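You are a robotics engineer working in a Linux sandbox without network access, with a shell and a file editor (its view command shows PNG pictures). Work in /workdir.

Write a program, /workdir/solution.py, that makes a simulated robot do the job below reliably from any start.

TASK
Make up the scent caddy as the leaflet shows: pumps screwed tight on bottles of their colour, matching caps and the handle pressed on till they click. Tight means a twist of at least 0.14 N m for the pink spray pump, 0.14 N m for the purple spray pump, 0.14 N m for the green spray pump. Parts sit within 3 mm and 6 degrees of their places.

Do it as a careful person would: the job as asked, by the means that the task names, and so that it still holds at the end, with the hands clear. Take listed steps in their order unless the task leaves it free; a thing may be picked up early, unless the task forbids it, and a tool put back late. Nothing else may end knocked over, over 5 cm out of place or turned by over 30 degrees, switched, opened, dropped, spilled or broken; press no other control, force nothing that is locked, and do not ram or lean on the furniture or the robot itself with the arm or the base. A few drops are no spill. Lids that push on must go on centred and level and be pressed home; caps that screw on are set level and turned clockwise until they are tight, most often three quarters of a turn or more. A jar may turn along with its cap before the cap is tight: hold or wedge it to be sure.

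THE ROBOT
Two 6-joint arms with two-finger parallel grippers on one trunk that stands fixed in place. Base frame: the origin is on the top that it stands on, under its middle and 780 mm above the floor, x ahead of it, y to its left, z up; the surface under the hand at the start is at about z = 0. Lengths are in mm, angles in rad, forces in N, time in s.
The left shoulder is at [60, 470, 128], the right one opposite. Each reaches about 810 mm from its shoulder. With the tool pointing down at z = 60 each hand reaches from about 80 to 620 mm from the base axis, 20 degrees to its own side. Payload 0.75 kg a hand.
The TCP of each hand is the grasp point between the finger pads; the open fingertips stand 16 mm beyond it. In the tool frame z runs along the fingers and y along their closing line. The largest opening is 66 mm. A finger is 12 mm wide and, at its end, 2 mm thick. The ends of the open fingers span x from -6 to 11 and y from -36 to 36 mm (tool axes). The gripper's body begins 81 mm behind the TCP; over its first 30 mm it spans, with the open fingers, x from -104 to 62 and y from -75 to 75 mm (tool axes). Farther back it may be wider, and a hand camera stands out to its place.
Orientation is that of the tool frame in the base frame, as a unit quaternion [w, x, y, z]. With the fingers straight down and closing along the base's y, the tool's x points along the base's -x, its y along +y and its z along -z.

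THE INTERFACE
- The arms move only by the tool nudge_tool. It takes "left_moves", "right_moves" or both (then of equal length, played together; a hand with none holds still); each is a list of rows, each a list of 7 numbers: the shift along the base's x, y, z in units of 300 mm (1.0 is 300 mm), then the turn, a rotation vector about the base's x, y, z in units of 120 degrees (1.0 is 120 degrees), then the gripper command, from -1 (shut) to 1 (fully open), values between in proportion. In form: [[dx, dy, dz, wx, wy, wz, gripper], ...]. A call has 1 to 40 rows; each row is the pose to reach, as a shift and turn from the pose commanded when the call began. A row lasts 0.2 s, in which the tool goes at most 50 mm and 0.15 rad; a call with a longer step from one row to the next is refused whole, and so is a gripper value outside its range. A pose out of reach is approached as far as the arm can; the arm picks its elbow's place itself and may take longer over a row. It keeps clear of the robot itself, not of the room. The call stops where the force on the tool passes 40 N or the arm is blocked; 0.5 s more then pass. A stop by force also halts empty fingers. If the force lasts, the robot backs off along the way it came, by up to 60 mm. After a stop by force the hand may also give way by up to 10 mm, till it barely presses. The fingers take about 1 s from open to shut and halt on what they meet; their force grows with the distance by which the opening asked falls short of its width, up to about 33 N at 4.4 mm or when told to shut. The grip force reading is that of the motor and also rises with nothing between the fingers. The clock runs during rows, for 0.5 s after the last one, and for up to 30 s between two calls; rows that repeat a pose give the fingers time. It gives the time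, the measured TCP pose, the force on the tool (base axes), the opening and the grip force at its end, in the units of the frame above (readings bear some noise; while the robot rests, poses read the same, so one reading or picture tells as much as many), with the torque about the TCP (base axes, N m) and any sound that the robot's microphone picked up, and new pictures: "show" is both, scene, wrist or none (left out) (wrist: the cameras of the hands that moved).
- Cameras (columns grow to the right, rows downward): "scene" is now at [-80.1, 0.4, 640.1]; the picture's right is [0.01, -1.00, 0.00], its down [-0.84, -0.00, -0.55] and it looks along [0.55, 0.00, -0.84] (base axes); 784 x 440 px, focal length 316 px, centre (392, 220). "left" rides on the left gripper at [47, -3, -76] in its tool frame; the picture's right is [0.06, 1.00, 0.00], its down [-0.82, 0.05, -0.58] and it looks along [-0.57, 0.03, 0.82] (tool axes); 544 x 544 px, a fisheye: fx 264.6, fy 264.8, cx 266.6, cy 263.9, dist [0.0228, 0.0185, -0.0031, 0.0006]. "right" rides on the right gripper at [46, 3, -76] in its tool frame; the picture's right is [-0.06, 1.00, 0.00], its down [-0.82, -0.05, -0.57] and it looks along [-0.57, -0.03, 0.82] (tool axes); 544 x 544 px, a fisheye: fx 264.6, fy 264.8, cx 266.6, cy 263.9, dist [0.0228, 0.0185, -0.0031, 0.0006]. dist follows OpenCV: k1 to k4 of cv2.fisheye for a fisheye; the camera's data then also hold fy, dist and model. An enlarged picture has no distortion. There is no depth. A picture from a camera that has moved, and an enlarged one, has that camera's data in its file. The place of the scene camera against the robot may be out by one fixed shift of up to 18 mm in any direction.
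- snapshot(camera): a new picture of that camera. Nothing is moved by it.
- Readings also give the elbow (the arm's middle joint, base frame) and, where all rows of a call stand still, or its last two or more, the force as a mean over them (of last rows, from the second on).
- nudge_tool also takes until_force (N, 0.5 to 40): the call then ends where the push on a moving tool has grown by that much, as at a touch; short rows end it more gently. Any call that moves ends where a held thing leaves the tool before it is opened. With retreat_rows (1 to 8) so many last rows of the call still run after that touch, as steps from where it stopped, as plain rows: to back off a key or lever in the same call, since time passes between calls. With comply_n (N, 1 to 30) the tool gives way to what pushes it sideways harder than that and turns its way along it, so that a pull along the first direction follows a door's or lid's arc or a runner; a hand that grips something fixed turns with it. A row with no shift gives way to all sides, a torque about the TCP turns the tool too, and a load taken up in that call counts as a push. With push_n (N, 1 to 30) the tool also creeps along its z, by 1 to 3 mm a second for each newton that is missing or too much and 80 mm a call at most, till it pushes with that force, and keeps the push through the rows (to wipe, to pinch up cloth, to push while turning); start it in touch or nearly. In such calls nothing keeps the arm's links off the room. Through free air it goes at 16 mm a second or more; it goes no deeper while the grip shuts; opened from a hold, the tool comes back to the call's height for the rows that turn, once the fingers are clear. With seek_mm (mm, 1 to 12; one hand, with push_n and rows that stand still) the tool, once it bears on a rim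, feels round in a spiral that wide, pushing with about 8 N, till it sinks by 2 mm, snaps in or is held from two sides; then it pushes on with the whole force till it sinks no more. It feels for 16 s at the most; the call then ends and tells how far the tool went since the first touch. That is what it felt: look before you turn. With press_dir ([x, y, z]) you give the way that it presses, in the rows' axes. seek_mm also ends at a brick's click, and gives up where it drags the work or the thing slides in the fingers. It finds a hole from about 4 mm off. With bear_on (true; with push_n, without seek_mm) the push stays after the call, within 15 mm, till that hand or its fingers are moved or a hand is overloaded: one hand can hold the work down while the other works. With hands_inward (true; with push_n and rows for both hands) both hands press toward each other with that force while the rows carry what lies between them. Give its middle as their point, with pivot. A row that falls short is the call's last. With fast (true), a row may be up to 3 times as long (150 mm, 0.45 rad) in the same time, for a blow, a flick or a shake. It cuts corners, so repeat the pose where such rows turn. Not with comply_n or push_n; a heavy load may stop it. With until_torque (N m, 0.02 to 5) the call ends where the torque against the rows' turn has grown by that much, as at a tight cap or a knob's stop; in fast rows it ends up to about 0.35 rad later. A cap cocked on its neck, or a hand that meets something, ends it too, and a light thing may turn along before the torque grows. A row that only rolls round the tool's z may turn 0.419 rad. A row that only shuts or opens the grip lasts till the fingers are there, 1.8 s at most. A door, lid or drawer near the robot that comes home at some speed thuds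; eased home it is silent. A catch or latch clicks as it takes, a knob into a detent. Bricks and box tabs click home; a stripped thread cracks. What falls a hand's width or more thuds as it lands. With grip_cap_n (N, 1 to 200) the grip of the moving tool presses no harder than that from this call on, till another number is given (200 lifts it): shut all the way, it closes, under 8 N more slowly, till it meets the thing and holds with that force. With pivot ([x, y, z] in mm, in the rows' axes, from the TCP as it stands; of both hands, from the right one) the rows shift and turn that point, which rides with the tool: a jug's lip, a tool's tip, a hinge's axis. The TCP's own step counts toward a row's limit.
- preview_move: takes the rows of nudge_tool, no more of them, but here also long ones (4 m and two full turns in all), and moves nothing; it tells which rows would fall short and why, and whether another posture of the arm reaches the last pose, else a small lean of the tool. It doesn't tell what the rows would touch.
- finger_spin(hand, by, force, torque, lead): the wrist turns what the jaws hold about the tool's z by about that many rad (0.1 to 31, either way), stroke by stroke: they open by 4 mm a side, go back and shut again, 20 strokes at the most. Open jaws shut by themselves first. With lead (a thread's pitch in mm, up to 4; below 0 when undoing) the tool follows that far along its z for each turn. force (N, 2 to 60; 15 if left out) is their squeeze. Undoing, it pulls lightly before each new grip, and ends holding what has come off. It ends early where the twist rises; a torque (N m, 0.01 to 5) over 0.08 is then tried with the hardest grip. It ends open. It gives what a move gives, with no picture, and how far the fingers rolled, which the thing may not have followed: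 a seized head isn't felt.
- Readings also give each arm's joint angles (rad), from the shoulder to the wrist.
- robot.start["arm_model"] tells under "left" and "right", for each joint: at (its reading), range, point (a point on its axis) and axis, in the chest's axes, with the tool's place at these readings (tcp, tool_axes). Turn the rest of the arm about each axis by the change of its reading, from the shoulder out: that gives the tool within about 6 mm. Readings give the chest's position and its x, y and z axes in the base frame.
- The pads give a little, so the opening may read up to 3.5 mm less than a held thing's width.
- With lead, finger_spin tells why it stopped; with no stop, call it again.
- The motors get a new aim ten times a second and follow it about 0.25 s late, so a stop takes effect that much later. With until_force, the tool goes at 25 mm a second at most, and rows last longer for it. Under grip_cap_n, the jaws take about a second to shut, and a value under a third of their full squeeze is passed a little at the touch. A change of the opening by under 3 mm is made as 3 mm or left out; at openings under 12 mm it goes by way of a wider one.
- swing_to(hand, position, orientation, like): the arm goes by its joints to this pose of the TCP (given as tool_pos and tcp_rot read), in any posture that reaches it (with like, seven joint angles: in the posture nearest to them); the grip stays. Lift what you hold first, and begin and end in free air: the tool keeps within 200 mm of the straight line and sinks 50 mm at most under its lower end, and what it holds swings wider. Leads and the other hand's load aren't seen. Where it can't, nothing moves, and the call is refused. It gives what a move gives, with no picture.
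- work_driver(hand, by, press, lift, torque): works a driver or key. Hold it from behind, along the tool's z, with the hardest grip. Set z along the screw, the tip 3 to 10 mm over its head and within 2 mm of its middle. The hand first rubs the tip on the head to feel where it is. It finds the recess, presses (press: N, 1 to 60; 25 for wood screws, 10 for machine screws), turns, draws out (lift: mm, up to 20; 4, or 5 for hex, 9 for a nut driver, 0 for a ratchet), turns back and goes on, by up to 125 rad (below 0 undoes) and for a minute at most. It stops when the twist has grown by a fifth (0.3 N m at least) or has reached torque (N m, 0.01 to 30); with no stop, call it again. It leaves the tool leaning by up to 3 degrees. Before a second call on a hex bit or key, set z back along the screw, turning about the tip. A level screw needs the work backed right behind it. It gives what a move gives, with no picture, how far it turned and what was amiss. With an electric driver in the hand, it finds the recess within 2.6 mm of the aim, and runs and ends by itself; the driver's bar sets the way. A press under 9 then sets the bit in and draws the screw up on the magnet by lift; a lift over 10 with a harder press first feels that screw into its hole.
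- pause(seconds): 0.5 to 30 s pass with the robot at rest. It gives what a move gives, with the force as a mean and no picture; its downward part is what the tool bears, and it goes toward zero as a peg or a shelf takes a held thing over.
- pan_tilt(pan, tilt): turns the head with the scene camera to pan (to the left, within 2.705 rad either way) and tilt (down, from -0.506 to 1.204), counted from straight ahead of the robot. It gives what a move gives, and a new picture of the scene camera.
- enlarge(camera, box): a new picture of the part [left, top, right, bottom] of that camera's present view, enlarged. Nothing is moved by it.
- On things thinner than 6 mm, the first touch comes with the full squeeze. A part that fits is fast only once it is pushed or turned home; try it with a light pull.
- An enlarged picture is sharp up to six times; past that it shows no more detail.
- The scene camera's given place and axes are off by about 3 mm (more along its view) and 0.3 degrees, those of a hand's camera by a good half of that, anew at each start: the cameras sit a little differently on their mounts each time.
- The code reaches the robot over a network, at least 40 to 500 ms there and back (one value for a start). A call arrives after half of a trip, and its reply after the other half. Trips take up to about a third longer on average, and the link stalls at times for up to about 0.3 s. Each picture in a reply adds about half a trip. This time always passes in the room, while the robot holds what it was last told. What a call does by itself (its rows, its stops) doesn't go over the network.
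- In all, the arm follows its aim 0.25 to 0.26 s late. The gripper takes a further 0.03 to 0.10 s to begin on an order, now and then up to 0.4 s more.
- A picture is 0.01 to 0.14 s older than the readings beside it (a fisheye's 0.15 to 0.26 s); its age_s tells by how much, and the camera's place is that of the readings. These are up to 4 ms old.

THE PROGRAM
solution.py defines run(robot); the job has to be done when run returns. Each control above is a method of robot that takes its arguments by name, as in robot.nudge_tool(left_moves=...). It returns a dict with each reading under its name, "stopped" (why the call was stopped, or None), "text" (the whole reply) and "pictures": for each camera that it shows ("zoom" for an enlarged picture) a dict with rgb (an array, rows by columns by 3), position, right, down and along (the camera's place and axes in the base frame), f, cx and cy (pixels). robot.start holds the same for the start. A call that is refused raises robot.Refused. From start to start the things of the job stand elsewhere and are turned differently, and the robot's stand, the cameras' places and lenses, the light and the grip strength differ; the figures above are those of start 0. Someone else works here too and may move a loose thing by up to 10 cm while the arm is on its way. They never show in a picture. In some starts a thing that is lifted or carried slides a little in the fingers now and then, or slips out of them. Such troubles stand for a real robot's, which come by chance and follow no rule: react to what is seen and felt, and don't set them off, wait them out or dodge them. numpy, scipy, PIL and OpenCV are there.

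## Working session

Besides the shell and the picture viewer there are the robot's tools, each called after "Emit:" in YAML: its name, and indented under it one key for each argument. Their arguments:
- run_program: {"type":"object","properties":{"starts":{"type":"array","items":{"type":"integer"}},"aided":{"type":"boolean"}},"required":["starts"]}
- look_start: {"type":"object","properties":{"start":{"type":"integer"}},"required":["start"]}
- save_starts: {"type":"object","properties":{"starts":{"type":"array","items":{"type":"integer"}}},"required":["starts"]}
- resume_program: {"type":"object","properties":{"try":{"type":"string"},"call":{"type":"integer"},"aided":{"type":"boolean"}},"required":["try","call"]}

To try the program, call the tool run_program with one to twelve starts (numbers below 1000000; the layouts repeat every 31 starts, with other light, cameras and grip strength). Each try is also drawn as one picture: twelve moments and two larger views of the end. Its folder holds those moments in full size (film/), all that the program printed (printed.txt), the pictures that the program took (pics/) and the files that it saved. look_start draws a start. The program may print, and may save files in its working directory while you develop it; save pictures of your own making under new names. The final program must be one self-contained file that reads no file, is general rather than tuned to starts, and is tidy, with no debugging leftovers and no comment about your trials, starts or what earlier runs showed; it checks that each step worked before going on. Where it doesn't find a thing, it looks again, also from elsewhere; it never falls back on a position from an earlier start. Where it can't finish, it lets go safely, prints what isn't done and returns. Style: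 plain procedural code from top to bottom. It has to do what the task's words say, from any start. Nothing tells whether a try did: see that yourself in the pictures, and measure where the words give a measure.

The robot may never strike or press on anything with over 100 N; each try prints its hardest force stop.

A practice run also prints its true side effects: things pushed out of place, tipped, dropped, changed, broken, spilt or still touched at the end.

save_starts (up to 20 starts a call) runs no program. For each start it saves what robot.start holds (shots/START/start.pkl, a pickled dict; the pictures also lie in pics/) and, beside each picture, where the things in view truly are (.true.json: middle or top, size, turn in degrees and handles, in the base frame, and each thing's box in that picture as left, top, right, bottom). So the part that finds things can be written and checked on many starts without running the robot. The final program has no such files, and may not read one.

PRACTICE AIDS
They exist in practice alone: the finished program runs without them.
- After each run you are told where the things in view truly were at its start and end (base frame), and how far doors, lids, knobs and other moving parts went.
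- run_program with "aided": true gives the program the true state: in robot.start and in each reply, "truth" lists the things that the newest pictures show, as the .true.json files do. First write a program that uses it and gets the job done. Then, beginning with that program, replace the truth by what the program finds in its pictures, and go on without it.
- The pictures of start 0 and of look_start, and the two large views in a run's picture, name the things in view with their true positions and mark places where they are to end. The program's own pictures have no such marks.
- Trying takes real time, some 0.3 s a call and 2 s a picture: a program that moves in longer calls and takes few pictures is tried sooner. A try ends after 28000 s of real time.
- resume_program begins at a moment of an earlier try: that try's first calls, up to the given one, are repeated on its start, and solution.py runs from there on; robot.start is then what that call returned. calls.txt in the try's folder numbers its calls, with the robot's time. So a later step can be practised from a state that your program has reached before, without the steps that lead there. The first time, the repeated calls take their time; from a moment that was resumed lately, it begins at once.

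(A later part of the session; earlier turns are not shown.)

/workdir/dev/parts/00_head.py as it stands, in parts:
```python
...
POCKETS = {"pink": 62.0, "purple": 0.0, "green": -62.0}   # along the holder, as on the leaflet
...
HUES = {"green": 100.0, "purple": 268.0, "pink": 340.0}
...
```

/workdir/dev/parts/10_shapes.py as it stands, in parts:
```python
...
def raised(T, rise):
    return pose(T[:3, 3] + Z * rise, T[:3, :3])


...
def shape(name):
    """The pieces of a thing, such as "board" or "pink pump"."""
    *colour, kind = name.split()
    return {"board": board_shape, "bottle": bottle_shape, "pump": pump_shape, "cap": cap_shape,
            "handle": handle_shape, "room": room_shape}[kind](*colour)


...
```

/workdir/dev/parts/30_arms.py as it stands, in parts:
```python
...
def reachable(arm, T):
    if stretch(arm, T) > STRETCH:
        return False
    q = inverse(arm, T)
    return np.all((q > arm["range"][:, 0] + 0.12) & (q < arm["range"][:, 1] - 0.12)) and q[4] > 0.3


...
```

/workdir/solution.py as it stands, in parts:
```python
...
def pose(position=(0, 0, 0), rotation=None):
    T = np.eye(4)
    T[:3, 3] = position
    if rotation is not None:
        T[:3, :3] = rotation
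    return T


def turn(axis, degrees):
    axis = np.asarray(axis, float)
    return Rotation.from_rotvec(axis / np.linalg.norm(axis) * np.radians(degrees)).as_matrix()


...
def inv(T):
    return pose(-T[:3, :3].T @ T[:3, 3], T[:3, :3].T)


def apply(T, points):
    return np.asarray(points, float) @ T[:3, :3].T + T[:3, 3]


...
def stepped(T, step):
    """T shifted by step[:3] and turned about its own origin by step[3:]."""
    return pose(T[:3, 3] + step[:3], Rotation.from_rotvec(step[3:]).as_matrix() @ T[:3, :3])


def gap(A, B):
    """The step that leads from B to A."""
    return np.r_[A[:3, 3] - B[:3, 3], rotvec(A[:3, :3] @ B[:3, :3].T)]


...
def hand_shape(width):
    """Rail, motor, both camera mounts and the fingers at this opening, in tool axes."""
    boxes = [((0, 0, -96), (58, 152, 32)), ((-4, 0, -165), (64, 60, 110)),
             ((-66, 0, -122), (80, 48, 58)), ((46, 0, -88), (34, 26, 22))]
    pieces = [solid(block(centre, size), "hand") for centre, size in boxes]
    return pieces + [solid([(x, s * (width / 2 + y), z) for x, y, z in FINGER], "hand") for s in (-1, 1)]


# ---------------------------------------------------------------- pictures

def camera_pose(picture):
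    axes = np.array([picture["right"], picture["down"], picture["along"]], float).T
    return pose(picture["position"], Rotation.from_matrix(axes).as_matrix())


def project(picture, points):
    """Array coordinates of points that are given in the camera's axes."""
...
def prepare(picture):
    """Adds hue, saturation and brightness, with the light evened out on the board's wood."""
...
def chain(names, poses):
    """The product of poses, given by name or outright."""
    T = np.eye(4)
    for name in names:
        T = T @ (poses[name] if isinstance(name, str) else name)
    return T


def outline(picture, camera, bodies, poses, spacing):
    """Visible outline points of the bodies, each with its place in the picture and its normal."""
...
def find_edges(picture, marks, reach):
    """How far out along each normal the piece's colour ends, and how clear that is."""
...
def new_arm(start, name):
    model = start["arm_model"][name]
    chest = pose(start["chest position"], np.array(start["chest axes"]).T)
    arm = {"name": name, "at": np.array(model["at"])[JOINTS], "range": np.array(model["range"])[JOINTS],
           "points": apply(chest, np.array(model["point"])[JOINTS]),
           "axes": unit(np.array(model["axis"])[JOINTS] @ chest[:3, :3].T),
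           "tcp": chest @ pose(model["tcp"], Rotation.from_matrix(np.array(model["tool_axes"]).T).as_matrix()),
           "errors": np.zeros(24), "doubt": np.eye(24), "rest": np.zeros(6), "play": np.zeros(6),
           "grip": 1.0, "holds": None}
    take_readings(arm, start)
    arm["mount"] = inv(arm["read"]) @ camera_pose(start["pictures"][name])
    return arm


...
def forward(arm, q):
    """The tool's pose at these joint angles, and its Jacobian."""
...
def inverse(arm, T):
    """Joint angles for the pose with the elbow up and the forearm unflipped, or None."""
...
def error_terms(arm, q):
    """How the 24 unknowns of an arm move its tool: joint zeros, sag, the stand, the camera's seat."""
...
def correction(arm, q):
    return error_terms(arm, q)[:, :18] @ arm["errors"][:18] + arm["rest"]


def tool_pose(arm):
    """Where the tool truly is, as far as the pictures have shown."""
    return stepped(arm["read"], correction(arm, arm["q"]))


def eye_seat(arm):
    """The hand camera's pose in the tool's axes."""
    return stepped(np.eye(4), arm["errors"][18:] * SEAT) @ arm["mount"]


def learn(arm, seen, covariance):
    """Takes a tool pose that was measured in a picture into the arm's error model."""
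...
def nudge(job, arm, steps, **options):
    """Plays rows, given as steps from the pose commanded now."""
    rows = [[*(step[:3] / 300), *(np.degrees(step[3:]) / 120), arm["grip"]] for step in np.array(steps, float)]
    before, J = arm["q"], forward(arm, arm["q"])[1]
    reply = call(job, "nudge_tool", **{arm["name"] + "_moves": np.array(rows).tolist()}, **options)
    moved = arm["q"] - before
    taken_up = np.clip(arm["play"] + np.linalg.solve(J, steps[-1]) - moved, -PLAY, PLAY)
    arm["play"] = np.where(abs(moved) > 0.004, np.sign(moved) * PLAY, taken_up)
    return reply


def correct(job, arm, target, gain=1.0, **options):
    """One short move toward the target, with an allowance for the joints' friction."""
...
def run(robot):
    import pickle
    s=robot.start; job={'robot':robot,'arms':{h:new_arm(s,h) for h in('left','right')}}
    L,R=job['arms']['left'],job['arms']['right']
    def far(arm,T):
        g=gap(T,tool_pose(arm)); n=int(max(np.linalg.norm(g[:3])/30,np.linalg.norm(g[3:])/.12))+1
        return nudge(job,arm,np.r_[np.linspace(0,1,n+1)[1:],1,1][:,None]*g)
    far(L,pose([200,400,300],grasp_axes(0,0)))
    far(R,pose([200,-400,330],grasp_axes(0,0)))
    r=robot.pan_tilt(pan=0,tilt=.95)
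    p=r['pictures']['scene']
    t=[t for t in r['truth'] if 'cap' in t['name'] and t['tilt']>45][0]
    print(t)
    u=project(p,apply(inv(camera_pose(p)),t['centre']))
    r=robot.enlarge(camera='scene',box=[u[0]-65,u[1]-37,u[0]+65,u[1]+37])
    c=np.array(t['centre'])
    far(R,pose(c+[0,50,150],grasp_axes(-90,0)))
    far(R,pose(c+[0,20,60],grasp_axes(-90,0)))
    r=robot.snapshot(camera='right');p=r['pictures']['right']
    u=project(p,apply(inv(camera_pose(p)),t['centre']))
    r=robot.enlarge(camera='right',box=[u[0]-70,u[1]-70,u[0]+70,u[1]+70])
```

```bash
cd /workdir && cat > dev/parts/40_motion.py <<'EOF'


# ---------------------------------------------------------------- moving without touching

def placed(pieces, T):
    """Pieces at a pose: their points, face normals, face offsets and bounds."""
    result = []
    for piece in pieces:
        points, normals = apply(T, piece["points"]), piece["faces"][:, :3] @ T[:3, :3].T
        result.append((points, normals, piece["faces"][:, 3] - normals @ T[:3, 3], points.min(0), points.max(0)))
    return result


def obstacles(job, *left_out):
    poses = {**job["poses"], "room": job["poses"]["board"]}
    return [piece for name, T in poses.items() if name not in left_out for piece in placed(shape(name), T)]


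def clearance(moving, fixed, least=25.0):
    """The smallest gap between two lists of placed pieces, counted up to least."""
    low, high = np.array([piece[3:] for piece in fixed]).transpose(1, 0, 2)
    for points, normals, offsets, a, b in moving:
        apart = np.maximum(low - b, a - high).max(1)
        for i in np.flatnonzero(apart < least):
            within = (points @ fixed[i][1].T + fixed[i][2]).max(1).min()
            around = (fixed[i][0] @ normals.T + offsets).max(1).min()
            least = min(least, max(apart[i], min(within, around)))
    return least


def load(arm, T):
    """The hand and what it holds, with the tool at T."""
    held = placed(shape(arm["holds"]), T @ arm["in_hand"]) if arm["holds"] else []
    return placed(hand_shape(round(arm["width"])), T) + held


def topped(arm, T, height):
    """T raised to the height, or as far as the arm reaches."""
    for rise in np.arange(height - T[2, 3], 0, -10):
        if reachable(arm, raised(T, rise)):
            return raised(T, rise)
    return T


def sweep(arm, A, B, count):
    """Poses from A to B along which all joints turn evenly."""
    return [forward(arm, q)[0] for q in np.linspace(inverse(arm, A), inverse(arm, B), count)]


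def follow(job, arm, path, pace=28.0):
    """Plays a path of true tool poses that begins where the tool is, easing in and out."""
    reads = [stepped(T, -correction(arm, inverse(arm, T))) for T in path]
    steps = np.array([gap(b, a) for a, b in zip(reads, reads[1:])])
    lengths = np.maximum(np.linalg.norm(steps[:, :3], axis=1) / pace, np.linalg.norm(steps[:, 3:], axis=1) / 0.1)
    ends = np.r_[0, np.cumsum(lengths + 1e-6)]
    count = int(ends[-1]) + 4
    speeds = np.minimum(np.minimum(np.arange(count) + 1, count - np.arange(count)), 3.0)
    rows = []
    for mark in np.cumsum(speeds) / speeds.sum() * ends[-1]:
        i = min(np.searchsorted(ends, mark), len(steps)) - 1
        rows.append(stepped(reads[i], steps[i] * (mark - ends[i]) / (ends[i + 1] - ends[i])))
    rows = [reads[0]] + rows + rows[-1:]
    for first in range(0, len(rows) - 2, 39):
        reply = nudge(job, arm, [gap(T, rows[first]) for T in rows[first + 1:first + 41]])
        if reply["stopped"]:
            return False
    return True


def rise_by(job, arm, rise):
    here = tool_pose(arm)
    return follow(job, arm, [here, topped(arm, here, here[2, 3] + rise)], 14.0)


def travel(job, arm, target):
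    """Goes up, across at the lowest height that is clear, and down to the target."""
    here, fixed, routes = tool_pose(arm), obstacles(job), []
    for height in range(int(min(here[2, 3], target[2, 3])), 400, 20):
        across = sweep(arm, topped(arm, here, height), topped(arm, target, height), 25)
        routes.append((min(clearance(load(arm, T), fixed) for T in across), -height, across))
        if routes[-1][0] >= 25:
            break
    return follow(job, arm, [here, *max(routes, key=lambda route: route[:2])[2], target])


def hand_axes(yaw, tilt):
    """Fingers down, closing along y at yaw 0; with a tilt above 0 the camera is on the lower side."""
    return turn(Z, yaw) @ turn(Y, -tilt) @ np.diag([-1.0, 1.0, -1.0])


def park(job, arm):
    """Takes the hand to its own side, out of the other arm's way and out of the head's view."""
    target = pose(arm["points"][1] * [1, 0.85, 0] + [170, 0, 320], hand_axes(0, 0))
    if np.linalg.norm(gap(target, tool_pose(arm))[:3]) > 40:
        travel(job, arm, target)


def set_jaws(job, arm, width, **options):
    """Opens or shuts the fingers to this width in mm."""
    arm["grip"] = float(np.clip(width / OPENING * 2 - 1, -1, 1))
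    return nudge(job, arm, np.zeros((2, 6)), **options)
EOF
cat > dev/parts/50_looking.py <<'EOF'


# ---------------------------------------------------------------- looking

def world(job):
    """All known bodies with their chains of poses, and these poses."""
    bodies = {name: (shape(name), [name]) for name in job["poses"]}
    poses = {**job["poses"], "head": job["head"], "slip": np.eye(4)}
    for side, arm in job["arms"].items():
        poses[side] = tool_pose(arm)
        bodies[side] = (hand_shape(round(arm["width"])), [side])
        if arm["holds"]:
            bodies[arm["holds"]] = (shape(arm["holds"]), [side, "slip", arm["in_hand"]])
    return bodies, poses


def close_up(job, point, width):
    """An enlarged picture of the scene camera, about this many mm wide at the point."""
    picture, seen = job["scene"], apply(inv(job["head"]), point)
    size = np.array(picture["rgb"].shape[1::-1])
    half = size / 2 * np.clip(width * picture["f"] / seen[2] / size[0], 1 / 6, 1)
    middle = np.clip(project(picture, seen), half, size - half)
    reply = call(job, "enlarge", camera="scene", box=np.r_[middle - half, middle + half].round().tolist())
    return prepare(reply["pictures"]["zoom"])


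def look(job, arm, loose=(), spot=None, reaches=(20, 12, 6, 3, 3)):
    """Measures the hand, what it holds and the loose things with the hand's camera.

    With a spot, a close-up of it from the head is a second view. Gives each body's share of outline
    that was found in the pictures.
    """
    side = arm["name"]
    picture = prepare(call(job, "snapshot", camera=side)["pictures"][side])
    arm["read"] = camera_pose(picture) @ inv(arm["mount"])
    bodies, poses = world(job)
    terms = error_terms(arm, arm["q"])
    doubt = np.sqrt(np.diag(terms @ arm["doubt"] @ terms.T))
    views = [(picture, [side, eye_seat(arm)])]
    slack = {side: np.r_[doubt[:3] + 1.5, np.degrees(doubt[3:]) + 0.4], **{name: LOOSE for name in loose}}
    if arm["holds"]:
        slack["slip"] = SLIP
    if spot is not None:
        views.append((close_up(job, spot, 280), ["head"]))
        slack["head"] = [1, 1, 1, 0.05, 0.05, 0.05]
    result = fit(views, bodies, poses, slack, reaches)
    learn(arm, result["poses"][side], result["covariance"][:6, :6])
    job["poses"].update({name: result["poses"][name] for name in loose})
    if arm["holds"]:
        arm["in_hand"] = result["poses"]["slip"] @ arm["in_hand"]
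    return result["share"]
EOF
python3 - <<'EOF'
p='/workdir/dev/parts/00_head.py'; s=open(p).read()
s+='''OPENING = 66.0
LOOSE = [4, 4, 0.3, 0.3, 0.3, 6]    # how far a resting thing may be off, in mm and degrees
SLIP = [3, 1.5, 3, 1.5, 5, 2]       # the same for a held thing, in the tool's axes
'''
open(p,'w').write(s)
EOF
cat > dev/hooks.py <<'EOF'


# ================================================================ development hooks
import os, pickle, time, json
np.set_printoptions(suppress=True, linewidth=220, precision=1)
DEV = {"n": 0, "log": open("log.txt", "w"), "truth": {}, "job": None, "save": True, "t": 0.0}
def log(*a):
    print(f"[{DEV['n']:3d}]", *a, file=DEV["log"], flush=True)
def sg(g): return np.r_[g[:3], np.degrees(g[3:])]
_call = call
def call(job, control, **arguments):
    DEV["job"] = job
    reply = _call(job, control, **arguments)
    DEV["n"] += 1
    DEV["t"] = reply.get("time", DEV["t"])
    for t in reply.get("truth", []) or []:
        DEV["truth"][t["name"]] = t
    extra = {k: v for k, v in reply.items() if k not in ("text", "pictures", "truth", "time", "chest position", "chest axes", "head pan, tilt") and not k.startswith(("left_", "right_")) and v is not None}
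    if control not in ("snapshot", "enlarge"):
        side = "left" if "left_moves" in arguments or arguments.get("hand") == "left" else "right"
        arm = job["arms"][side]
        opts = {k: v for k, v in arguments.items() if not k.endswith("_moves")}
        rows = arguments.get(side + "_moves")
        cmd = np.array(rows[-1][:6]) * [300, 300, 300, 120, 120, 120] if rows else ""
        log(f"t={DEV['t']:.0f}", control, side, cmd, opts or "", "->", tool_pose(arm)[:3, 3], "F", arm["force"], "w", arm["width"], extra or "")
        if control != "nudge_tool" or opts.get("push_n") or reply.get("stopped"):
            log("      text:", " | ".join(l for l in reply["text"].split("\n") if not l.startswith(("left_", "right_", "chest", "head pan", "time:", "truth"))) [:600])
    return reply
_fit = fit
def draw(pic, cam, bodies, poses, k=1, reach=4):
    im = cv2.resize(np.ascontiguousarray(np.asarray(pic['rgb'])[..., ::-1]), None, fx=k, fy=k, interpolation=cv2.INTER_CUBIC)
    m = outline(pic, chain(cam, poses), bodies, poses, 4)
    if not len(m['kind']): return im
    off, cl = find_edges(pic, m, reach)
    for p, o, c in zip(m['pixels'], off, cl):
        col = (0, 0, 255) if c < .3 else (255, 255, 0) if abs(o) < 1 else (0, 255, 255)
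        q = (p + .5) * k - .5
        cv2.circle(im, (int(q[0] * 16), int(q[1] * 16)), 12, col, -1, cv2.LINE_AA, 4)
    return im
def fit(views, bodies, poses, slack, reaches):
    result = _fit(views, bodies, poses, slack, reaches)
    DEV["last"] = (views, bodies, poses, slack, reaches, result)
    return result
def report(tag=""):
    views, bodies, poses, slack, reaches, result = DEV["last"]
    log("  fit", tag, " ".join(f"{n}:{sg(gap(result['poses'][n], poses[n]))}" for n in slack),
        " ".join(f"{n}={result['share'][n]:.2f}/{result['points'][n]}" for n in bodies if n in slack or n == "board" or "slip" in [l for l in bodies[n][1] if isinstance(l, str)]))
    if DEV["save"]:
        ims = [draw(p, c, bodies, result["poses"]) for p, c in views]
        h = max(i.shape[0] for i in ims)
        cv2.imwrite(f"fit_{DEV['n']:03d}.jpg", np.hstack([np.pad(i, ((0, h - i.shape[0]), (0, 0), (0, 0))) for i in ims]), [1, 88])
        pickle.dump(([({k: v for k, v in p.items() if k not in ("even", "hsv", "maps", "rgb")} | {"png": cv2.imencode(".png", np.asarray(p["rgb"]))[1]}, c) for p, c in views],
                     {n: (round(DEV["job"]["arms"][n]["width"]) if n in ("left", "right") else n, b[1]) for n, b in bodies.items()}, poses, slack, reaches), open(f"fit_{DEV['n']:03d}.pkl", "wb"))
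_look = look
def look(job, arm, *a, **k):
    r = _look(job, arm, *a, **k)
    report()
    return r
EOF
cat > dev/x2.py <<'EOF'

NAMES={"bottle":"scent bottle","pump":"spray pump","cap":"dust cap"}
def from_truth(robot):
    s=robot.start; job={'robot':robot,'arms':{h:new_arm(s,h) for h in('left','right')},'poses':{}}
    DEV['job']=job
    T={t['name']:t for t in s['truth']}; h=T['white bottle holder']['centre']; P=job['poses']; P['board']=pose([h[0],h[1],0])
    for c in HUES:
        for n,dz in(('bottle',9),('pump',85),('cap',None)):
            t=T[f'{c} {NAMES[n]}']
            if not t['tilt']: P[f'{c} {n}']=pose([*t['centre'][:2],dz or t['foot_top_z'][0]])
    P['handle']=pose([*T['grey carrying handle']['centre'][:2],9])
    job['scene']=prepare(s['pictures']['scene']); job['head']=camera_pose(job['scene'])
    for arm in job['arms'].values():
        look(job,arm,reaches=(40,30,20,12,6,3,3)); park(job,arm)
    job['scene']=prepare(call(job,'pan_tilt',pan=0,tilt=.95)['pictures']['scene']); job['head']=camera_pose(job['scene'])
    for v in ([(job['scene'],['head'])],None):
        v=v or [(close_up(job,apply(P['board'],[10,y,30]),450),['head']) for y in(-200,200)]
        b,p=world(job); job['head']=fit(v,b,p,{'head':[10,10,10,.4,.4,.4]},[12,6,3,3])['poses']['head']; report()
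    return job
def tr(name):
    c,n=(name.split()+[0])[:2]
    t=DEV['truth'].get(f'{c} {NAMES[n]}' if n else 'grey carrying handle'); log('   TRUTH',{k:v for k,v in t.items() if k not in('box','size')})
def run(robot):
    job=from_truth(robot); P=job['poses']; arm=job['arms']['left']
    for c in ('green','purple','pink'):
        name=c+' bottle'
        G=pose([0,0,62],hand_axes(-90,35))@pose([-2.5,0,-4])
        set_jaws(job,arm,60)
        travel(job,arm,raised(P[name]@G,70))
        for rise in (45,20,0):
            look(job,arm,[name]); log('   err',sg(gap(P[name]@G,tool_pose(arm))))
            correct(job,arm,raised(P[name]@G,rise))
        look(job,arm,[name]); log('   err',sg(gap(P[name]@G,tool_pose(arm))))
        set_jaws(job,arm,0)
        arm['holds']=name; arm['in_hand']=inv(tool_pose(arm))@P.pop(name)
        rise_by(job,arm,40); look(job,arm)
        goal=P['board']@pose([0,POCKETS[c],13.5])
        travel(job,arm,raised(goal@inv(arm['in_hand']),70))
        for rise in (52,42,35,30,20,10,0,-5):
            look(job,arm,spot=goal[:3,3]+Z*60); log('   err',sg(gap(goal,tool_pose(arm)@arm['in_hand']))); tr(name)
            correct(job,arm,raised(goal@inv(arm['in_hand']),rise))
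        look(job,arm,spot=goal[:3,3]+Z*60); log('   err',sg(gap(goal,tool_pose(arm)@arm['in_hand']))); tr(name)
        set_jaws(job,arm,55); arm['holds']=None; P[name]=goal
        rise_by(job,arm,70); look(job,arm,[name],spot=goal[:3,3]+Z*60); tr(name)
    park(job,arm)
    print('\n'*3000)
EOF
cat > dev/build.sh <<'EOF'
#!/bin/bash
# usage: build.sh -> final;  build.sh dev -> final + hooks;  build.sh test-file -> parts + hooks + test
cd /workdir
if [ "$1" = dev ]; then cat dev/parts/[0-9]*.py dev/hooks.py > solution.py
elif [ -n "$1" ]; then cat dev/parts/[0-9]*.py dev/hooks.py "$@" > solution.py; else cat dev/parts/[0-9]*.py > solution.py; fi
python3 -c "import ast;ast.parse(open('solution.py').read())"
EOF
dev/build.sh dev/x2.py
```

```text
(no output)
```

Emit:
run_program:
  starts: [0]
  aided: true

```text
start 0: the program ran to its end; ended at 171 s after 137 calls; force stops 0; side effects: none; picture: runs/011_start0/film.png
truly, at the start (base frame, mm): pink scent bottle middle [305.0, 225.0, 57.0], turned -90.0 degrees; purple scent bottle middle [305.0, 150.0, 57.0], turned -90.0 degrees; green scent bottle middle [305.0, 300.0, 57.0], turned -90.0 degrees; pink spray pump middle [385.0, -327.0, 71.0], turned -90.0 degrees; purple spray pump middle [385.0, -265.0, 71.0], turned -90.0 degrees; green spray pump middle [385.0, -203.0, 71.0], turned -90.0 degrees; pink dust cap middle [352.0, -383.0, 22.0], turned 173.0 degrees; purple dust cap middle [290.0, -265.0, 22.0], turned -90.0 degrees; green dust cap middle [290.0, -203.0, 22.0], turned -90.0 degrees; grey carrying handle middle [420.0, 225.0, 84.0], turned -90.0 degrees; white bottle holder middle [335.0, -20.0, 31.0], turned -90.0 degrees; scent sprayer board middle [345.0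, -20.0, 43.0], turned -90.0 degrees; leaflet middle [630.0, 150.0, 133.0], turned -90.0 degrees; bunch of keys middle [207.0, -444.0, 4.0], turned -90.0 degrees; spray head middle [624.0, -415.0, 111.0], turned 152.0 degrees; heat dial middle [674.0, -214.0, 101.0], turned to 0.0 degrees (shut 0.0, open 270.0)
truly, at the end (base frame, mm): pink scent bottle middle [336.0, 41.0, 61.0], turned -90.0 degrees; purple scent bottle middle [336.0, -21.0, 61.0], turned -90.0 degrees; green scent bottle middle [336.0, -83.0, 61.0], turned -90.0 degrees; pink spray pump middle [385.0, -327.0, 71.0], turned -90.0 degrees; purple spray pump middle [385.0, -265.0, 71.0], turned -90.0 degrees; green spray pump middle [385.0, -203.0, 71.0], turned -90.0 degrees; pink dust cap middle [352.0, -383.0, 22.0], turned 173.0 degrees; purple dust cap middle [290.0, -265.0, 22.0], turned -90.0 degrees; green dust cap middle [290.0, -203.0, 22.0], turned -90.0 degrees; grey carrying handle middle [420.0, 225.0, 84.0], turned -90.0 degrees; bunch of keys middle [207.0, -444.0, 4.0], turned -90.0 degrees; left brass key middle [200.0, -468.0, 2.0], turned to -60.0 degrees (shut -60.0, open 60.0); right brass key middle [231.0, -481.0, 2.0], turned to -60.0 degrees (shut -60.0, open 60.0); folded blue jersey middle [405.0, -648.0, 93.0], turned -91.0 degrees; folded brown cloth middle [427.0, -675.0, 119.0], its own corners [[293.0, -564.0, 117.0], [295.0, -570.0, 119.0], [299.0, -571.0, 121.0], [306.0, -567.0, 122.0]], 27% lying open; folded teal batik headscarf middle [429.0, -684.0, 126.0], its own corners [[308.0, -580.0, 125.0], [309.0, -586.0, 126.0], [314.0, -586.0, 128.0], [320.0, -583.0, 129.0]], 27% lying open
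truly, parts that move: heat dial turns from 0 (shut) to 270 (open) degrees: 0 at the start, 0 to 0 on the way, 0 at the end; left brass key turns from -60 (shut) to 60 (open) degrees: -60 at the start, -60 to -60 on the way, -60 at the end; right brass key turns from -60 (shut) to 60 (open) degrees: -60 at the start, -60 to -60 on the way, -60 at the end
```

```bash
cd /workdir; cut -c1-230 runs/011_start0/log.txt | head -120
```

```text
[  1]   fit  left:[-0.7  1.9  4.3 -0.1  0.2  4. ] board=0.79/465 left=0.00/0
[  2] t=5 nudge_tool left [-50.1 338.7  39.   -1.1  -0.9  -3.6]  -> [229.9 400.1 328. ] F [ 1.9 -1.9  5.1] w 65.9 {"left joints allow a turn about the tool's z of": [3.316, -2.618]}
[  3]   fit  right:[-0.7  0.3  2.3  0.4  1.1  0.8] board=0.71/519 right=0.00/0
[  4] t=9 nudge_tool right [ -79.4 -230.9   31.3   -0.1   -1.3   -1.2]  -> [ 229.7 -398.8  326.5] F [3.2 2.7 3.1] w 65.9 {"right joints allow a turn about the tool's z of": [2.618, -3.316]}
[  5] t=10 pan_tilt right  {'pan': 0, 'tilt': 0.95} -> [ 229.7 -398.9  326.5] F [3.  1.9 3.5] w 65.9 
[  5]       text: 
[  5]   fit  head:[-2.4 -3.  -7.8  0.   0.  -0.3] board=0.76/352
[  7]   fit  head:[-2.6  0.7 -1.7 -0.  -0.3 -0. ] board=0.85/1368
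[  8] t=13 nudge_tool left [0. 0. 0. 0. 0. 0.]  -> [230.  400.2 328. ] F [ 3.  -2.5  4.2] w 60.0 {"left joints allow a turn about the tool's z of": [3.316, -2.618]}
[  9] t=18 nudge_tool left [  73.1  -99.2 -183.6  -26.3  -27.5  -86.5]  -> [304.3 301.2 145.3] F [ 1.2 -1.4  2.7] w 60.0 {"left joints allow a turn about the tool's z of": [1.222, -4.712]}
[ 10]   fit  left:[ 1.2  2.8 -1.6  0.6  0.3 -0.3] green bottle:[ 0.1 -0.8 -0.1  0.  -0.2 -0.3] board=0.79/178 green bottle=0.96/125 left=0.00/0
[ 10]    err [ -0.7  -3.  -68.   -0.3  -1.    0.2]
[ 11] t=21 nudge_tool left [ -1.9  -4.7 -23.   -0.3  -1.   -0.2]  -> [304.1 300.1 121.9] F [0.5 1.  3.4] w 60.0 {"left joints allow a turn about the tool's z of": [1.222, -4.712]}
[ 12]   fit  left:[-0.2 -0.2  0.1 -0.  -0.  -0. ] green bottle:[ 0.  -0.  -0.1  0.1 -0.1  0.4] board=0.82/159 green bottle=0.98/149 left=0.00/0
[ 12]    err [  1.1  -0.8 -46.1   0.1  -0.    0. ]
[ 13] t=24 nudge_tool left [  1.1  -0.8 -26.1   0.1  -0.    0. ]  -> [305.2 298.2  96.7] F [0.9 0.2 3.3] w 60.0 {"left joints allow a turn about the tool's z of": [1.047, -4.887]}
[ 14]   fit  left:[-0.   0.2 -0.3 -0.   0.  -0. ] green bottle:[ 0.   0.1 -0.1  0.   0.   0. ] board=0.78/139 green bottle=0.97/186 left=0.00/0
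[ 14]    err [ -0.    1.1 -21.    0.2   0.1   0.2]
[ 15] t=26 nudge_tool left [  0.3   1.5 -21.    0.2   0.1   0.3]  -> [304.2 299.9  74.8] F [ 1.8 -0.5  2.9] w 60.0 {"left joints allow a turn about the tool's z of": [1.047, -4.887]}
[ 16]   fit  left:[-0.3 -0.3 -0.2 -0.  -0.1  0. ] green bottle:[-0.3  0.1 -0.  -0.1  0.1  0.3] board=0.60/100 green bottle=0.94/221 left=0.00/0
[ 16]    err [ 0.8 -0.   1.2 -0.1  0.   0.6]
[ 17] t=28 nudge_tool left [0. 0. 0. 0. 0. 0.]  -> [303.2 299.5  73.4] F [0.4 0.4 1.2] w 33.1 {"left joints allow a turn about the tool's z of": [1.047, -4.887]}
[ 18] t=31 nudge_tool left [-0.  -0.2 39.9 -0.   0.  -0. ]  -> [298.2 301.5 105.1] F [-0.3  0.  -5.2] w 33.1 {"left joints allow a turn about the tool's z of": [1.222, -4.887]}
[ 19]   fit  left:[-0.1  0.   0.   0.  -0.1  0. ] slip:[ 0.2 -2.5 -0.1 -0.1 -0.7  0.5] board=0.78/64 left=0.00/0 green bottle=0.95/156
[ 20] t=37 nudge_tool left [  38.7 -384.1   39.     0.2   -0.4   -0.1]  -> [343.  -83.7 142.1] F [ 4.5 -6.8  2.1] w 33.1 {"left joints allow a turn about the tool's z of": [2.269, -3.665]}
[ 22]   fit  left:[ 0.7  1.  -2.7  0.1  0.3  0. ] slip:[ 0.  -0.1 -0.1 -0.1  0.7  0.2] head:[-0.4 -0.3  0.3  0.  -0.   0. ] board=0.87/1329 left=0.00/0 green bottle=0.86/369
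[ 22]    err [ -8.2  -0.5 -61.2  -1.6   0.8  -0. ]
[ 22]    TRUTH {'name': 'green scent bottle', 'centre': [343.0, -82.0, 122.0], 'yaw': -90.0, 'tilt': 2, 'foot_top_z': [74.0, 170.0]}
[ 23] t=40 nudge_tool left [-8.   1.4  0.6 -2.6  0.3 -0.2]  -> [336.9 -81.7 130.2] F [  7.3 -11.7  -0.3] w 33.1 {"left joints allow a turn about the tool's z of": [2.269, -3.84]}
[ 25]   fit  left:[-0.1 -0.6 -0.2  0.  -0.  -0. ] slip:[ 0.6  0.2 -0.2  0.1 -0.1  0.3] head:[-0.3 -0.3  0.1  0.  -0.   0. ] board=0.89/1308 left=0.00/0 green bottle=0.89/367
[ 25]    err [ -0.8  -0.6 -51.6   0.1   0.    0.4]
[ 25]    TRUTH {'name': 'green scent bottle', 'centre': [336.0, -81.0, 113.0], 'yaw': -90.0, 'tilt': 0, 'foot_top_z': [65.0, 160.0]}
[ 26] t=43 nudge_tool left [ -0.7  -0.7 -21.7   1.    0.6   0.4]  -> [336.8 -81.7 121.8] F [ 1.2 -0.5  0.8] w 33.1 {"left joints allow a turn about the tool's z of": [2.269, -3.84]}
[ 28]   fit  left:[-0.1  0.2  0.1  0.  -0.  -0. ] slip:[-0.1  0.1 -0.2  0.1  0.  -0. ] head:[-0.3 -0.3  0.2  0.  -0.   0. ] board=0.89/1303 left=0.00/0 green bottle=0.90/361
[ 28]    err [ -1.1  -1.2 -43.7   0.3   0.3   0.2]
[ 28]    TRUTH {'name': 'green scent bottle', 'centre': [336.0, -81.0, 105.0], 'yaw': -90.0, 'tilt': 0, 'foot_top_z': [57.0, 152.0]}
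[ 29] t=46 nudge_tool left [-0.8 -1.5 -8.7  0.3  0.4  0.4]  -> [336.2 -82.4 117.4] F [0.2 0.9 2.5] w 33.1 {"left joints allow a turn about the tool's z of": [2.269, -3.84]}
[ 31]   fit  left:[ 0.  -0.2  0.   0.  -0.  -0. ] slip:[-0.  -0.  -0.1  0.1 -0.1  0.1] head:[-0.3 -0.3  0.2  0.  -0.   0. ] board=0.88/1288 left=0.00/0 green bottle=0.92/361
[ 31]    err [ -0.1   0.  -39.    0.2  -0.1   0.3]
[ 31]    TRUTH {'name': 'green scent bottle', 'centre': [335.0, -82.0, 100.0], 'yaw': -90.0, 'tilt': 1, 'foot_top_z': [52.0, 148.0]}
[ 32] t=48 nudge_tool left [-0.2 -0.2 -9.   0.2 -0.1  0.2]  -> [335.6 -83.9 108.5] F [ 1.5 -2.3  2.6] w 33.1 {"left joints allow a turn about the tool's z of": [2.269, -3.84]}
[ 34]   fit  left:[-0.1 -0.2  0.5  0.  -0.2 -0.1] slip:[ 0.2 -0.   0.1  0.2 -0.1  0. ] head:[-0.2 -0.3  0.1 -0.  -0.   0. ] board=0.88/1233 left=0.00/0 green bottle=0.94/355
[ 34]    err [  0.8   1.2 -29.2   0.3   0.1   0.1]
[ 34]    TRUTH {'name': 'green scent bottle', 'centre': [334.0, -83.0, 90.0], 'yaw': -89.0, 'tilt': 0, 'foot_top_z': [42.0, 137.0]}
[ 35] t=51 nudge_tool left [ 2.1  1.5 -9.2  0.2  0.   0.1]  -> [334.5 -82.7 100.8] F [ 1.6 -2.2  1.5] w 33.1 {"left joints allow a turn about the tool's z of": [2.094, -3.84]}
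[ 37]   fit  left:[-0.1  0.4 -0.3 -0.1  0.3  0.1] slip:[ 0.1  0.2  0.4 -0.1  0.2 -0.2] head:[-0.2 -0.2 -0.  -0.  -0.   0. ] board=0.89/1224 left=0.00/0 green bottle=0.91/294
[ 37]    err [  1.5  -0.4 -21.4   0.1  -0.2  -0.4]
[ 37]    TRUTH {'name': 'green scent bottle', 'centre': [334.0, -82.0, 83.0], 'yaw': -89.0, 'tilt': 0, 'foot_top_z': [35.0, 130.0]}
[ 38] t=53 nudge_tool left [  1.4  -0.5 -11.4   0.1  -0.2  -0.3]  -> [334.8 -82.4  87.9] F [-0.4  0.2  2.3] w 33.1 {"left joints allow a turn about the tool's z of": [2.094, -3.84]}
[ 40]   fit  left:[ 0.8 -1.  -0.4 -0.   0.1 -0.1] slip:[ 0.   0.1 -0.3  0.3 -0.4  0.1] head:[ 0.8 -0.5 -0.5  0.  -0.  -0. ] board=0.82/1226 left=0.00/0 green bottle=0.96/259
[ 40]    err [ 0.7  0.  -9.  -0.1 -0.6  0.5]
[ 40]    TRUTH {'name': 'green scent bottle', 'centre': [334.0, -82.0, 70.0], 'yaw': -90.0, 'tilt': 1, 'foot_top_z': [22.0, 118.0]}
[ 41] t=56 nudge_tool left [-1.8 -0.7 -9.1 -0.  -0.7  0.3]  -> [337.2 -84.6  80.1] F [ 1.4 -1.1  1.9] w 33.1 {"left joints allow a turn about the tool's z of": [2.094, -3.84]}
[ 43]   fit  left:[-1.   0.8  0.3 -0.2 -0.1  0.1] slip:[-0.4 -0.  -0.1 -0.2  0.5 -0.1] head:[-0.3 -0.1  0.3  0.  -0.  -0. ] board=0.86/1226 left=0.00/0 green bottle=0.97/244
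[ 43]    err [-0.8  0.5 -2.2 -0.1  0.2 -0.2]
[ 43]    TRUTH {'name': 'green scent bottle', 'centre': [336.0, -83.0, 63.0], 'yaw': -89.0, 'tilt': 0, 'foot_top_z': [15.0, 111.0]}
[ 44] t=58 nudge_tool left [-0.2  0.7 -6.9 -0.3  0.5  0. ]  -> [336.2 -84.   77.9] F [ 4.1 -1.5  9.9] w 33.1 {"left joints allow a turn about the tool's z of": [2.094, -3.84]}
[ 46]   fit  left:[ 0.   0.6  0.   0.  -0.1 -0.1] slip:[-0.3  0.1  0.  -0.1  0.4 -0.2] head:[-0.7  0.2  0.8  0.  -0.  -0. ] board=0.84/1230 left=0.00/0 green bottle=0.95/239
[ 46]    err [-0.8  0.6  0.5 -0.1  0.1 -0.5]
[ 46]    TRUTH {'name': 'green scent bottle', 'centre': [336.0, -83.0, 60.0], 'yaw': -89.0, 'tilt': 0, 'foot_top_z': [13.0, 108.0]}
[ 47] t=60 nudge_tool left [0. 0. 0. 0. 0. 0.]  -> [335.8 -82.7  73.7] F [ 2.2 -1.6  3.3] w 55.0 {"left joints allow a turn about the tool's z of": [2.094, -3.84]}
[ 48] t=63 nudge_tool left [-0.2 -0.4 70.1 -0.   0.  -0. ]  -> [333.8 -81.1 118.8] F [ 0.   1.  -4.4] w 55.0 {"left joints allow a turn about the tool's z of": [2.269, -3.665]}
[ 50]   fit  left:[ 0.2  0.1  0.1  0.2 -0.   0.2] green bottle:[ 0.7 -0.6 -0.4  0.   0.   0.7] head:[-0.8  0.3  0.9  0.  -0.  -0. ] board=0.87/1321 green bottle=0.95/253 left=0.00/0
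[ 50]    TRUTH {'name': 'green scent bottle', 'centre': [336.0, -83.0, 61.0], 'yaw': -89.0, 'tilt': 0, 'foot_top_z': [13.0, 108.0]}
[ 51] t=66 nudge_tool left [0. 0. 0. 0. 0. 0.]  -> [334.2 -81.1 119.6] F [-0.6  1.2 -3.3] w 60.2 {"left joints allow a turn about the tool's z of": [2.269, -3.665]}
[ 52] t=70 nudge_tool left [-29.2 231.7  27.   -1.9  -1.5  -0.7]  -> [302.5 145.6 167.4] F [ 4.  -3.7  0.7] w 60.2 {"left joints allow a turn about the tool's z of": [1.745, -4.363]}
[ 53]   fit  left:[-0.  -0.3  0.7  0.1  0.  -0.1] purple bottle:[-0.4  0.1  0.  -0.   0.   0.1] board=0.87/370 purple bottle=0.69/97 left=0.00/0
[ 53]    err [  2.3   5.1 -92.3   1.8   0.7   0.8]
[ 54] t=74 nudge_tool left [  2.8   4.6 -55.1   2.5   1.6   0.8]  -> [305.2 149.4 120.1] F [ 0.8 -0.7  3.9] w 60.2 {"left joints allow a turn about the tool's z of": [1.571, -4.363]}
[ 55]   fit  left:[ 0.3 -0.5 -0.4 -0.1  0.  -0. ] purple bottle:[ 0.3  0.2 -0.1  0.  -0.  -0.2] board=0.84/273 purple bottle=0.57/134 left=0.00/0
[ 55]    err [ -0.5   1.7 -43.6   0.1  -0.2  -0.3]
[ 56] t=76 nudge_tool left [ -0.5   1.7 -23.6   0.1  -0.2  -0.3]  -> [304.3 150.4  96.2] F [ 0.3 -0.9  3.8] w 60.2 {"left joints allow a turn about the tool's z of": [1.571, -4.538]}
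[ 57]   fit  left:[-0.  -0.1 -0.2 -0.   0.   0. ] purple bottle:[ 0.  -0.5 -0.1  0.   0.  -0.1] board=0.81/178 purple bottle=0.55/141 left=0.00/0
[ 57]    err [  0.5   0.  -20.1   0.2  -0.2  -0.3]
[ 58] t=79 nudge_tool left [  0.5   0.  -20.1   0.2  -0.2  -0.3]  -> [306.1 150.6  76.2] F [ 1.2 -1.5  3.3] w 60.2 {"left joints allow a turn about the tool's z of": [1.396, -4.538]}
[ 59]   fit  left:[-0.   0.   0.3  0.1  0.  -0. ] purple bottle:[ 0.1 -0.2 -0.  -0.1  0.   0.2] board=0.74/115 purple bottle=0.59/128 left=0.00/0
[ 59]    err [-0.9 -0.6 -0.8 -0.3  0.   0.2]
[ 60] t=81 nudge_tool left [0. 0. 0. 0. 0. 0.]  -> [306.3 150.1  76.1] F [-1.8  1.8  4.1] w 33.1 {"left joints allow a turn about the tool's z of": [1.396, -4.538]}
[ 61] t=83 nudge_tool left [-0.1 -0.4 40.1 -0.1  0.  -0. ]  -> [301.6 154.4 102.8] F [-0.7 -0.1 -5.4] w 33.1 {"left joints allow a turn about the tool's z of": [1.571, -4.363]}
[ 62]   fit  left:[ 0.1 -0.2 -0.3 -0.2  0.   0.1] slip:[ 0.3  0.6  1.   0.1 -3.6 -1. ] board=0.80/95 left=0.00/0 purple bottle=0.40/131
[ 63] t=88 nudge_tool left [  33.7 -174.4   49.1    2.3   -1.9   -0.7]  -> [343.2 -20.7 161.9] F [ 1.3 -1.1  3.1] w 33.1 {"left joints allow a turn about the tool's z of": [2.094, -3.84]}
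[ 65]   fit  left:[-0.3  1.1  0.1 -0.1 -0.2 -0.2] slip:[-1.1 -0.  -1.4 -0.8  3.7  0.7] head:[ 0.2  0.4  0.   0.   0.  -0. ] board=0.85/1318 left=0.00/0 purple bottle=0.85/362
[ 65]    err [ -9.9  -2.8 -81.5  -2.9   2.3  -0.3]
[ 65]    TRUTH {'name': 'purple scent bottle', 'centre': [343.0, -20.0, 142.0], 'yaw': -90.0, 'tilt': 3, 'foot_top_z': [93.0, 191.0]}
[ 66] t=91 nudge_tool left [ -4.9   3.1 -20.7  -3.9   1.7  -0.1]  -> [333.1 -19.7 129.7] F [ 5.2 -8.1  0.4] w 33.1 {"left joints allow a turn about the tool's z of": [2.094, -4.014]}
[ 68]   fit  left:[ 0.4 -0.2  0.   0.1  0.1  0.1] slip:[ 0.4 -0.2  0.3  0.4 -0.1  0.3] head:[ 0.1  0.3 -0.   0.  -0.  -0. ] board=0.87/1224 left=0.00/0 purple bottle=0.90/367
[ 68]    err [  2.8   0.5 -48.5   0.1  -0.1   0.8]
[ 68]    TRUTH {'name': 'purple scent bottle', 'centre': [332.0, -21.0, 110.0], 'yaw': -90.0, 'tilt': 1, 'foot_top_z': [62.0, 157.0]}
[ 69] t=94 nudge_tool left [  2.8   0.6 -17.5   1.1   0.7   1.1]  -> [336.4 -19.3 122.1] F [-0.1  1.2  1.5] w 33.1 {"left joints allow a turn about the tool's z of": [2.094, -4.014]}
[ 71]   fit  left:[-0.2  0.3 -0.1  0.  -0.  -0.1] slip:[-0.1 -0.  -0.4  0.1  0.  -0. ] head:[ 0.1  0.4 -0.   0.  -0.  -0. ] board=0.88/1213 left=0.00/0 purple bottle=0.89/363
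[ 71]    err [  0.4  -0.3 -41.6  -0.   -0.5  -0.1]
[ 71]    TRUTH {'name': 'purple scent bottle', 'centre': [335.0, -20.0, 102.0], 'yaw': -89.0, 'tilt': 1, 'foot_top_z': [55.0, 150.0]}
[ 72] t=96 nudge_tool left [-1.6 -1.3 -6.4 -0.2 -0.5 -0.5]  -> [337.8 -19.6 116.9] F [ 2.2 -1.4  2.6] w 33.1 {"left joints allow a turn about the tool's z of": [2.094, -4.014]}
[ 74]   fit  left:[ 0.  -0.3  0.1  0.   0.  -0. ] slip:[ 0.1  0.1  0.1 -0.2  0.  -0.2] head:[ 0.1  0.4 -0.1  0.  -0.  -0. ] board=0.88/1198 left=0.00/0 purple bottle=0.89/359
[ 74]    err [ -2.2   0.5 -36.4   0.1   0.1  -0.4]
[ 74]    TRUTH {'name': 'purple scent bottle', 'centre': [337.0, -21.0, 97.0], 'yaw': -89.0, 'tilt': 0, 'foot_top_z': [50.0, 145.0]}
[ 75] t=98 nudge_tool left [-2.1  0.4 -6.4  0.1  0.1 -0.4]  -> [335.7 -18.5 110.2] F [ 2.2 -0.6  2.7] w 33.1 {"left joints allow a turn about the tool's z of": [1.92, -4.014]}
[ 77]   fit  left:[-0.2  0.2 -0.   0.   0.   0. ] slip:[ 0.   0.1 -0.   0.1  0.1  0. ] head:[ 0.2  0.4 -0.   0.   0.  -0. ] board=0.87/1138 left=0.00/0 purple bottle=0.91/356
[ 77]    err [  0.1  -0.8 -29.6   0.2   0.1   0.2]
[ 77]    TRUTH {'name': 'purple scent bottle', 'centre': [335.0, -20.0, 91.0], 'yaw': -90.0, 'tilt': 0, 'foot_top_z': [43.0, 138.0]}
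[ 78] t=101 nudge_tool left [ 0.  -1.  -9.6  0.2  0.1  0.2]  -> [336.6 -18.4 102.3] F [ 1.9 -1.   2.5] w 33.1 {"left joints allow a turn about the tool's z of": [1.92, -4.014]}
[ 80]   fit  left:[ 0.3  0.  -0.2 -0.   0.  -0. ] slip:[ 0.1 -0.  -0.  -0.1  0.  -0.1] head:[ 0.1  0.4 -0.1  0.   0.  -0. ] board=0.88/1123 left=0.00/0 purple bottle=0.85/296
[ 80]    err [ -1.2  -1.4 -21.7  -0.1   0.1  -0.2]
[ 80]    TRUTH {'name': 'purple scent bottle', 'centre': [336.0, -19.0, 83.0], 'yaw': -90.0, 'tilt': 0, 'foot_top_z': [35.0, 130.0]}
[ 81] t=104 nudge_tool left [ -1.   -1.2 -11.7  -0.1   0.1  -0.2]  -> [335.7 -19.7  90. ] F [ 1.4 -0.8  3.5] w 33.1 {"left joints allow a turn about the tool's z of": [1.92, -4.014]}
[ 83]   fit  left:[-0.1  0.3  0.1 -0.1  0.   0. ] slip:[ 0.1  0.1  0.1  0.2 -0.1  0.1] head:[ 0.2  0.5 -0.  -0.   0.  -0. ] board=0.88/1108 left=0.00/0 purple bottle=0.85/262
[ 83]    err [ 0.5  0.  -9.5 -0.1 -0.4  0.2]
[ 83]    TRUTH {'name': 'purple scent bottle', 'centre': [335.0, -21.0, 71.0], 'yaw': -90.0, 'tilt': 1, 'foot_top_z': [23.0, 118.0]}
[ 84] t=106 nudge_tool left [ 0.   0.2 -9.5 -0.1 -0.4  0.2]  -> [335.8 -19.9  80.1] F [ 0.1 -0.3  2.4] w 33.1 {"left joints allow a turn about the tool's z of": [1.92, -4.014]}
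[ 86]   fit  left:[ 0.1 -0.2 -0.1  0.   0.   0. ] slip:[ 0.  -0.1 -0.2 -0.2  0.3 -0.4] head:[ 0.1  0.4  0.1 -0.   0.  -0. ] board=0.87/1113 left=0.00/0 purple bottle=0.87/243
[ 86]    err [ 0.3  0.4  0.4 -0.2 -0.3 -0.3]
[ 86]    TRUTH {'name': 'purple scent bottle', 'centre': [335.0, -21.0, 61.0], 'yaw': -90.0, 'tilt': 1, 'foot_top_z': [13.0, 108.0]}
[ 87] t=108 nudge_tool left [-0.1  0.7 -4.6 -0.2 -0.3 -0.3]  -> [336.  -20.3  79.8] F [ 1.4 -0.4  6.7] w 33.1 {"left joints allow a turn about the tool's z of": [1.92, -4.014]}
[ 89]   fit  left:[-0.5 -0.3  0.3  0.1 -0.   0.3] slip:[-0.1  0.1  0.   0.3  0.5  0.4] head:[-0.1  0.6  0.1 -0.   0.   0. ] board=0.85/1110 left=0.00/0 purple bottle=0.86/241
[ 89]    err [-0.1  0.6  0.6 -0.1  0.2  0.2]
[ 89]    TRUTH {'name': 'purple scent bottle', 'centre': [335.0, -21.0, 61.0], 'yaw': -90.0, 'tilt': 0, 'foot_top_z': [13.0, 108.0]}
[ 90] t=111 nudge_tool left [0. 0. 0. 0. 0. 0.]  -> [335.7 -19.2  76.4] F [ 1.5 -0.7  2.9] w 55.0 {"left joints allow a turn about the tool's z of": [1.92, -4.014]}
[ 91] t=114 nudge_tool left [-0.3 -0.6 70.1 -0.1  0.  -0. ]  -> [333.9 -16.7 124.9] F [ 0.4  1.4 -5.1] w 55.0 {"left joints allow a turn about the tool's z of": [2.094, -4.014]}
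[ 93]   fit  left:[-0.4  0.1 -0.1  0.1 -0.1  0.1] purple bottle:[-0.  -0.7 -0.5  0.1 -0.1 -0.1] head:[ 0.2  0.6 -0.4 -0.   0.  -0. ] board=0.82/1265 purple bottle=0.99/313 left=0.00/0
[ 93]    TRUTH {'name': 'purple scent bottle', 'centre': [336.0, -21.0, 61.0], 'yaw': -90.0, 'tilt': 0, 'foot_top_z': [13.0, 108.0]}
```

```bash
cd /workdir
python3 -c "
import cv2,numpy as np
r='runs/011_start0/'
a=[cv2.imread(r+f'fit_{n:03d}.jpg') for n in (55,62,77)]
cv2.imwrite('/tmp/v.png',np.vstack([np.hstack([a[0],a[1],np.zeros((544,240,3),np.uint8)]),a[2]]))"
```

```text
(no output)
```

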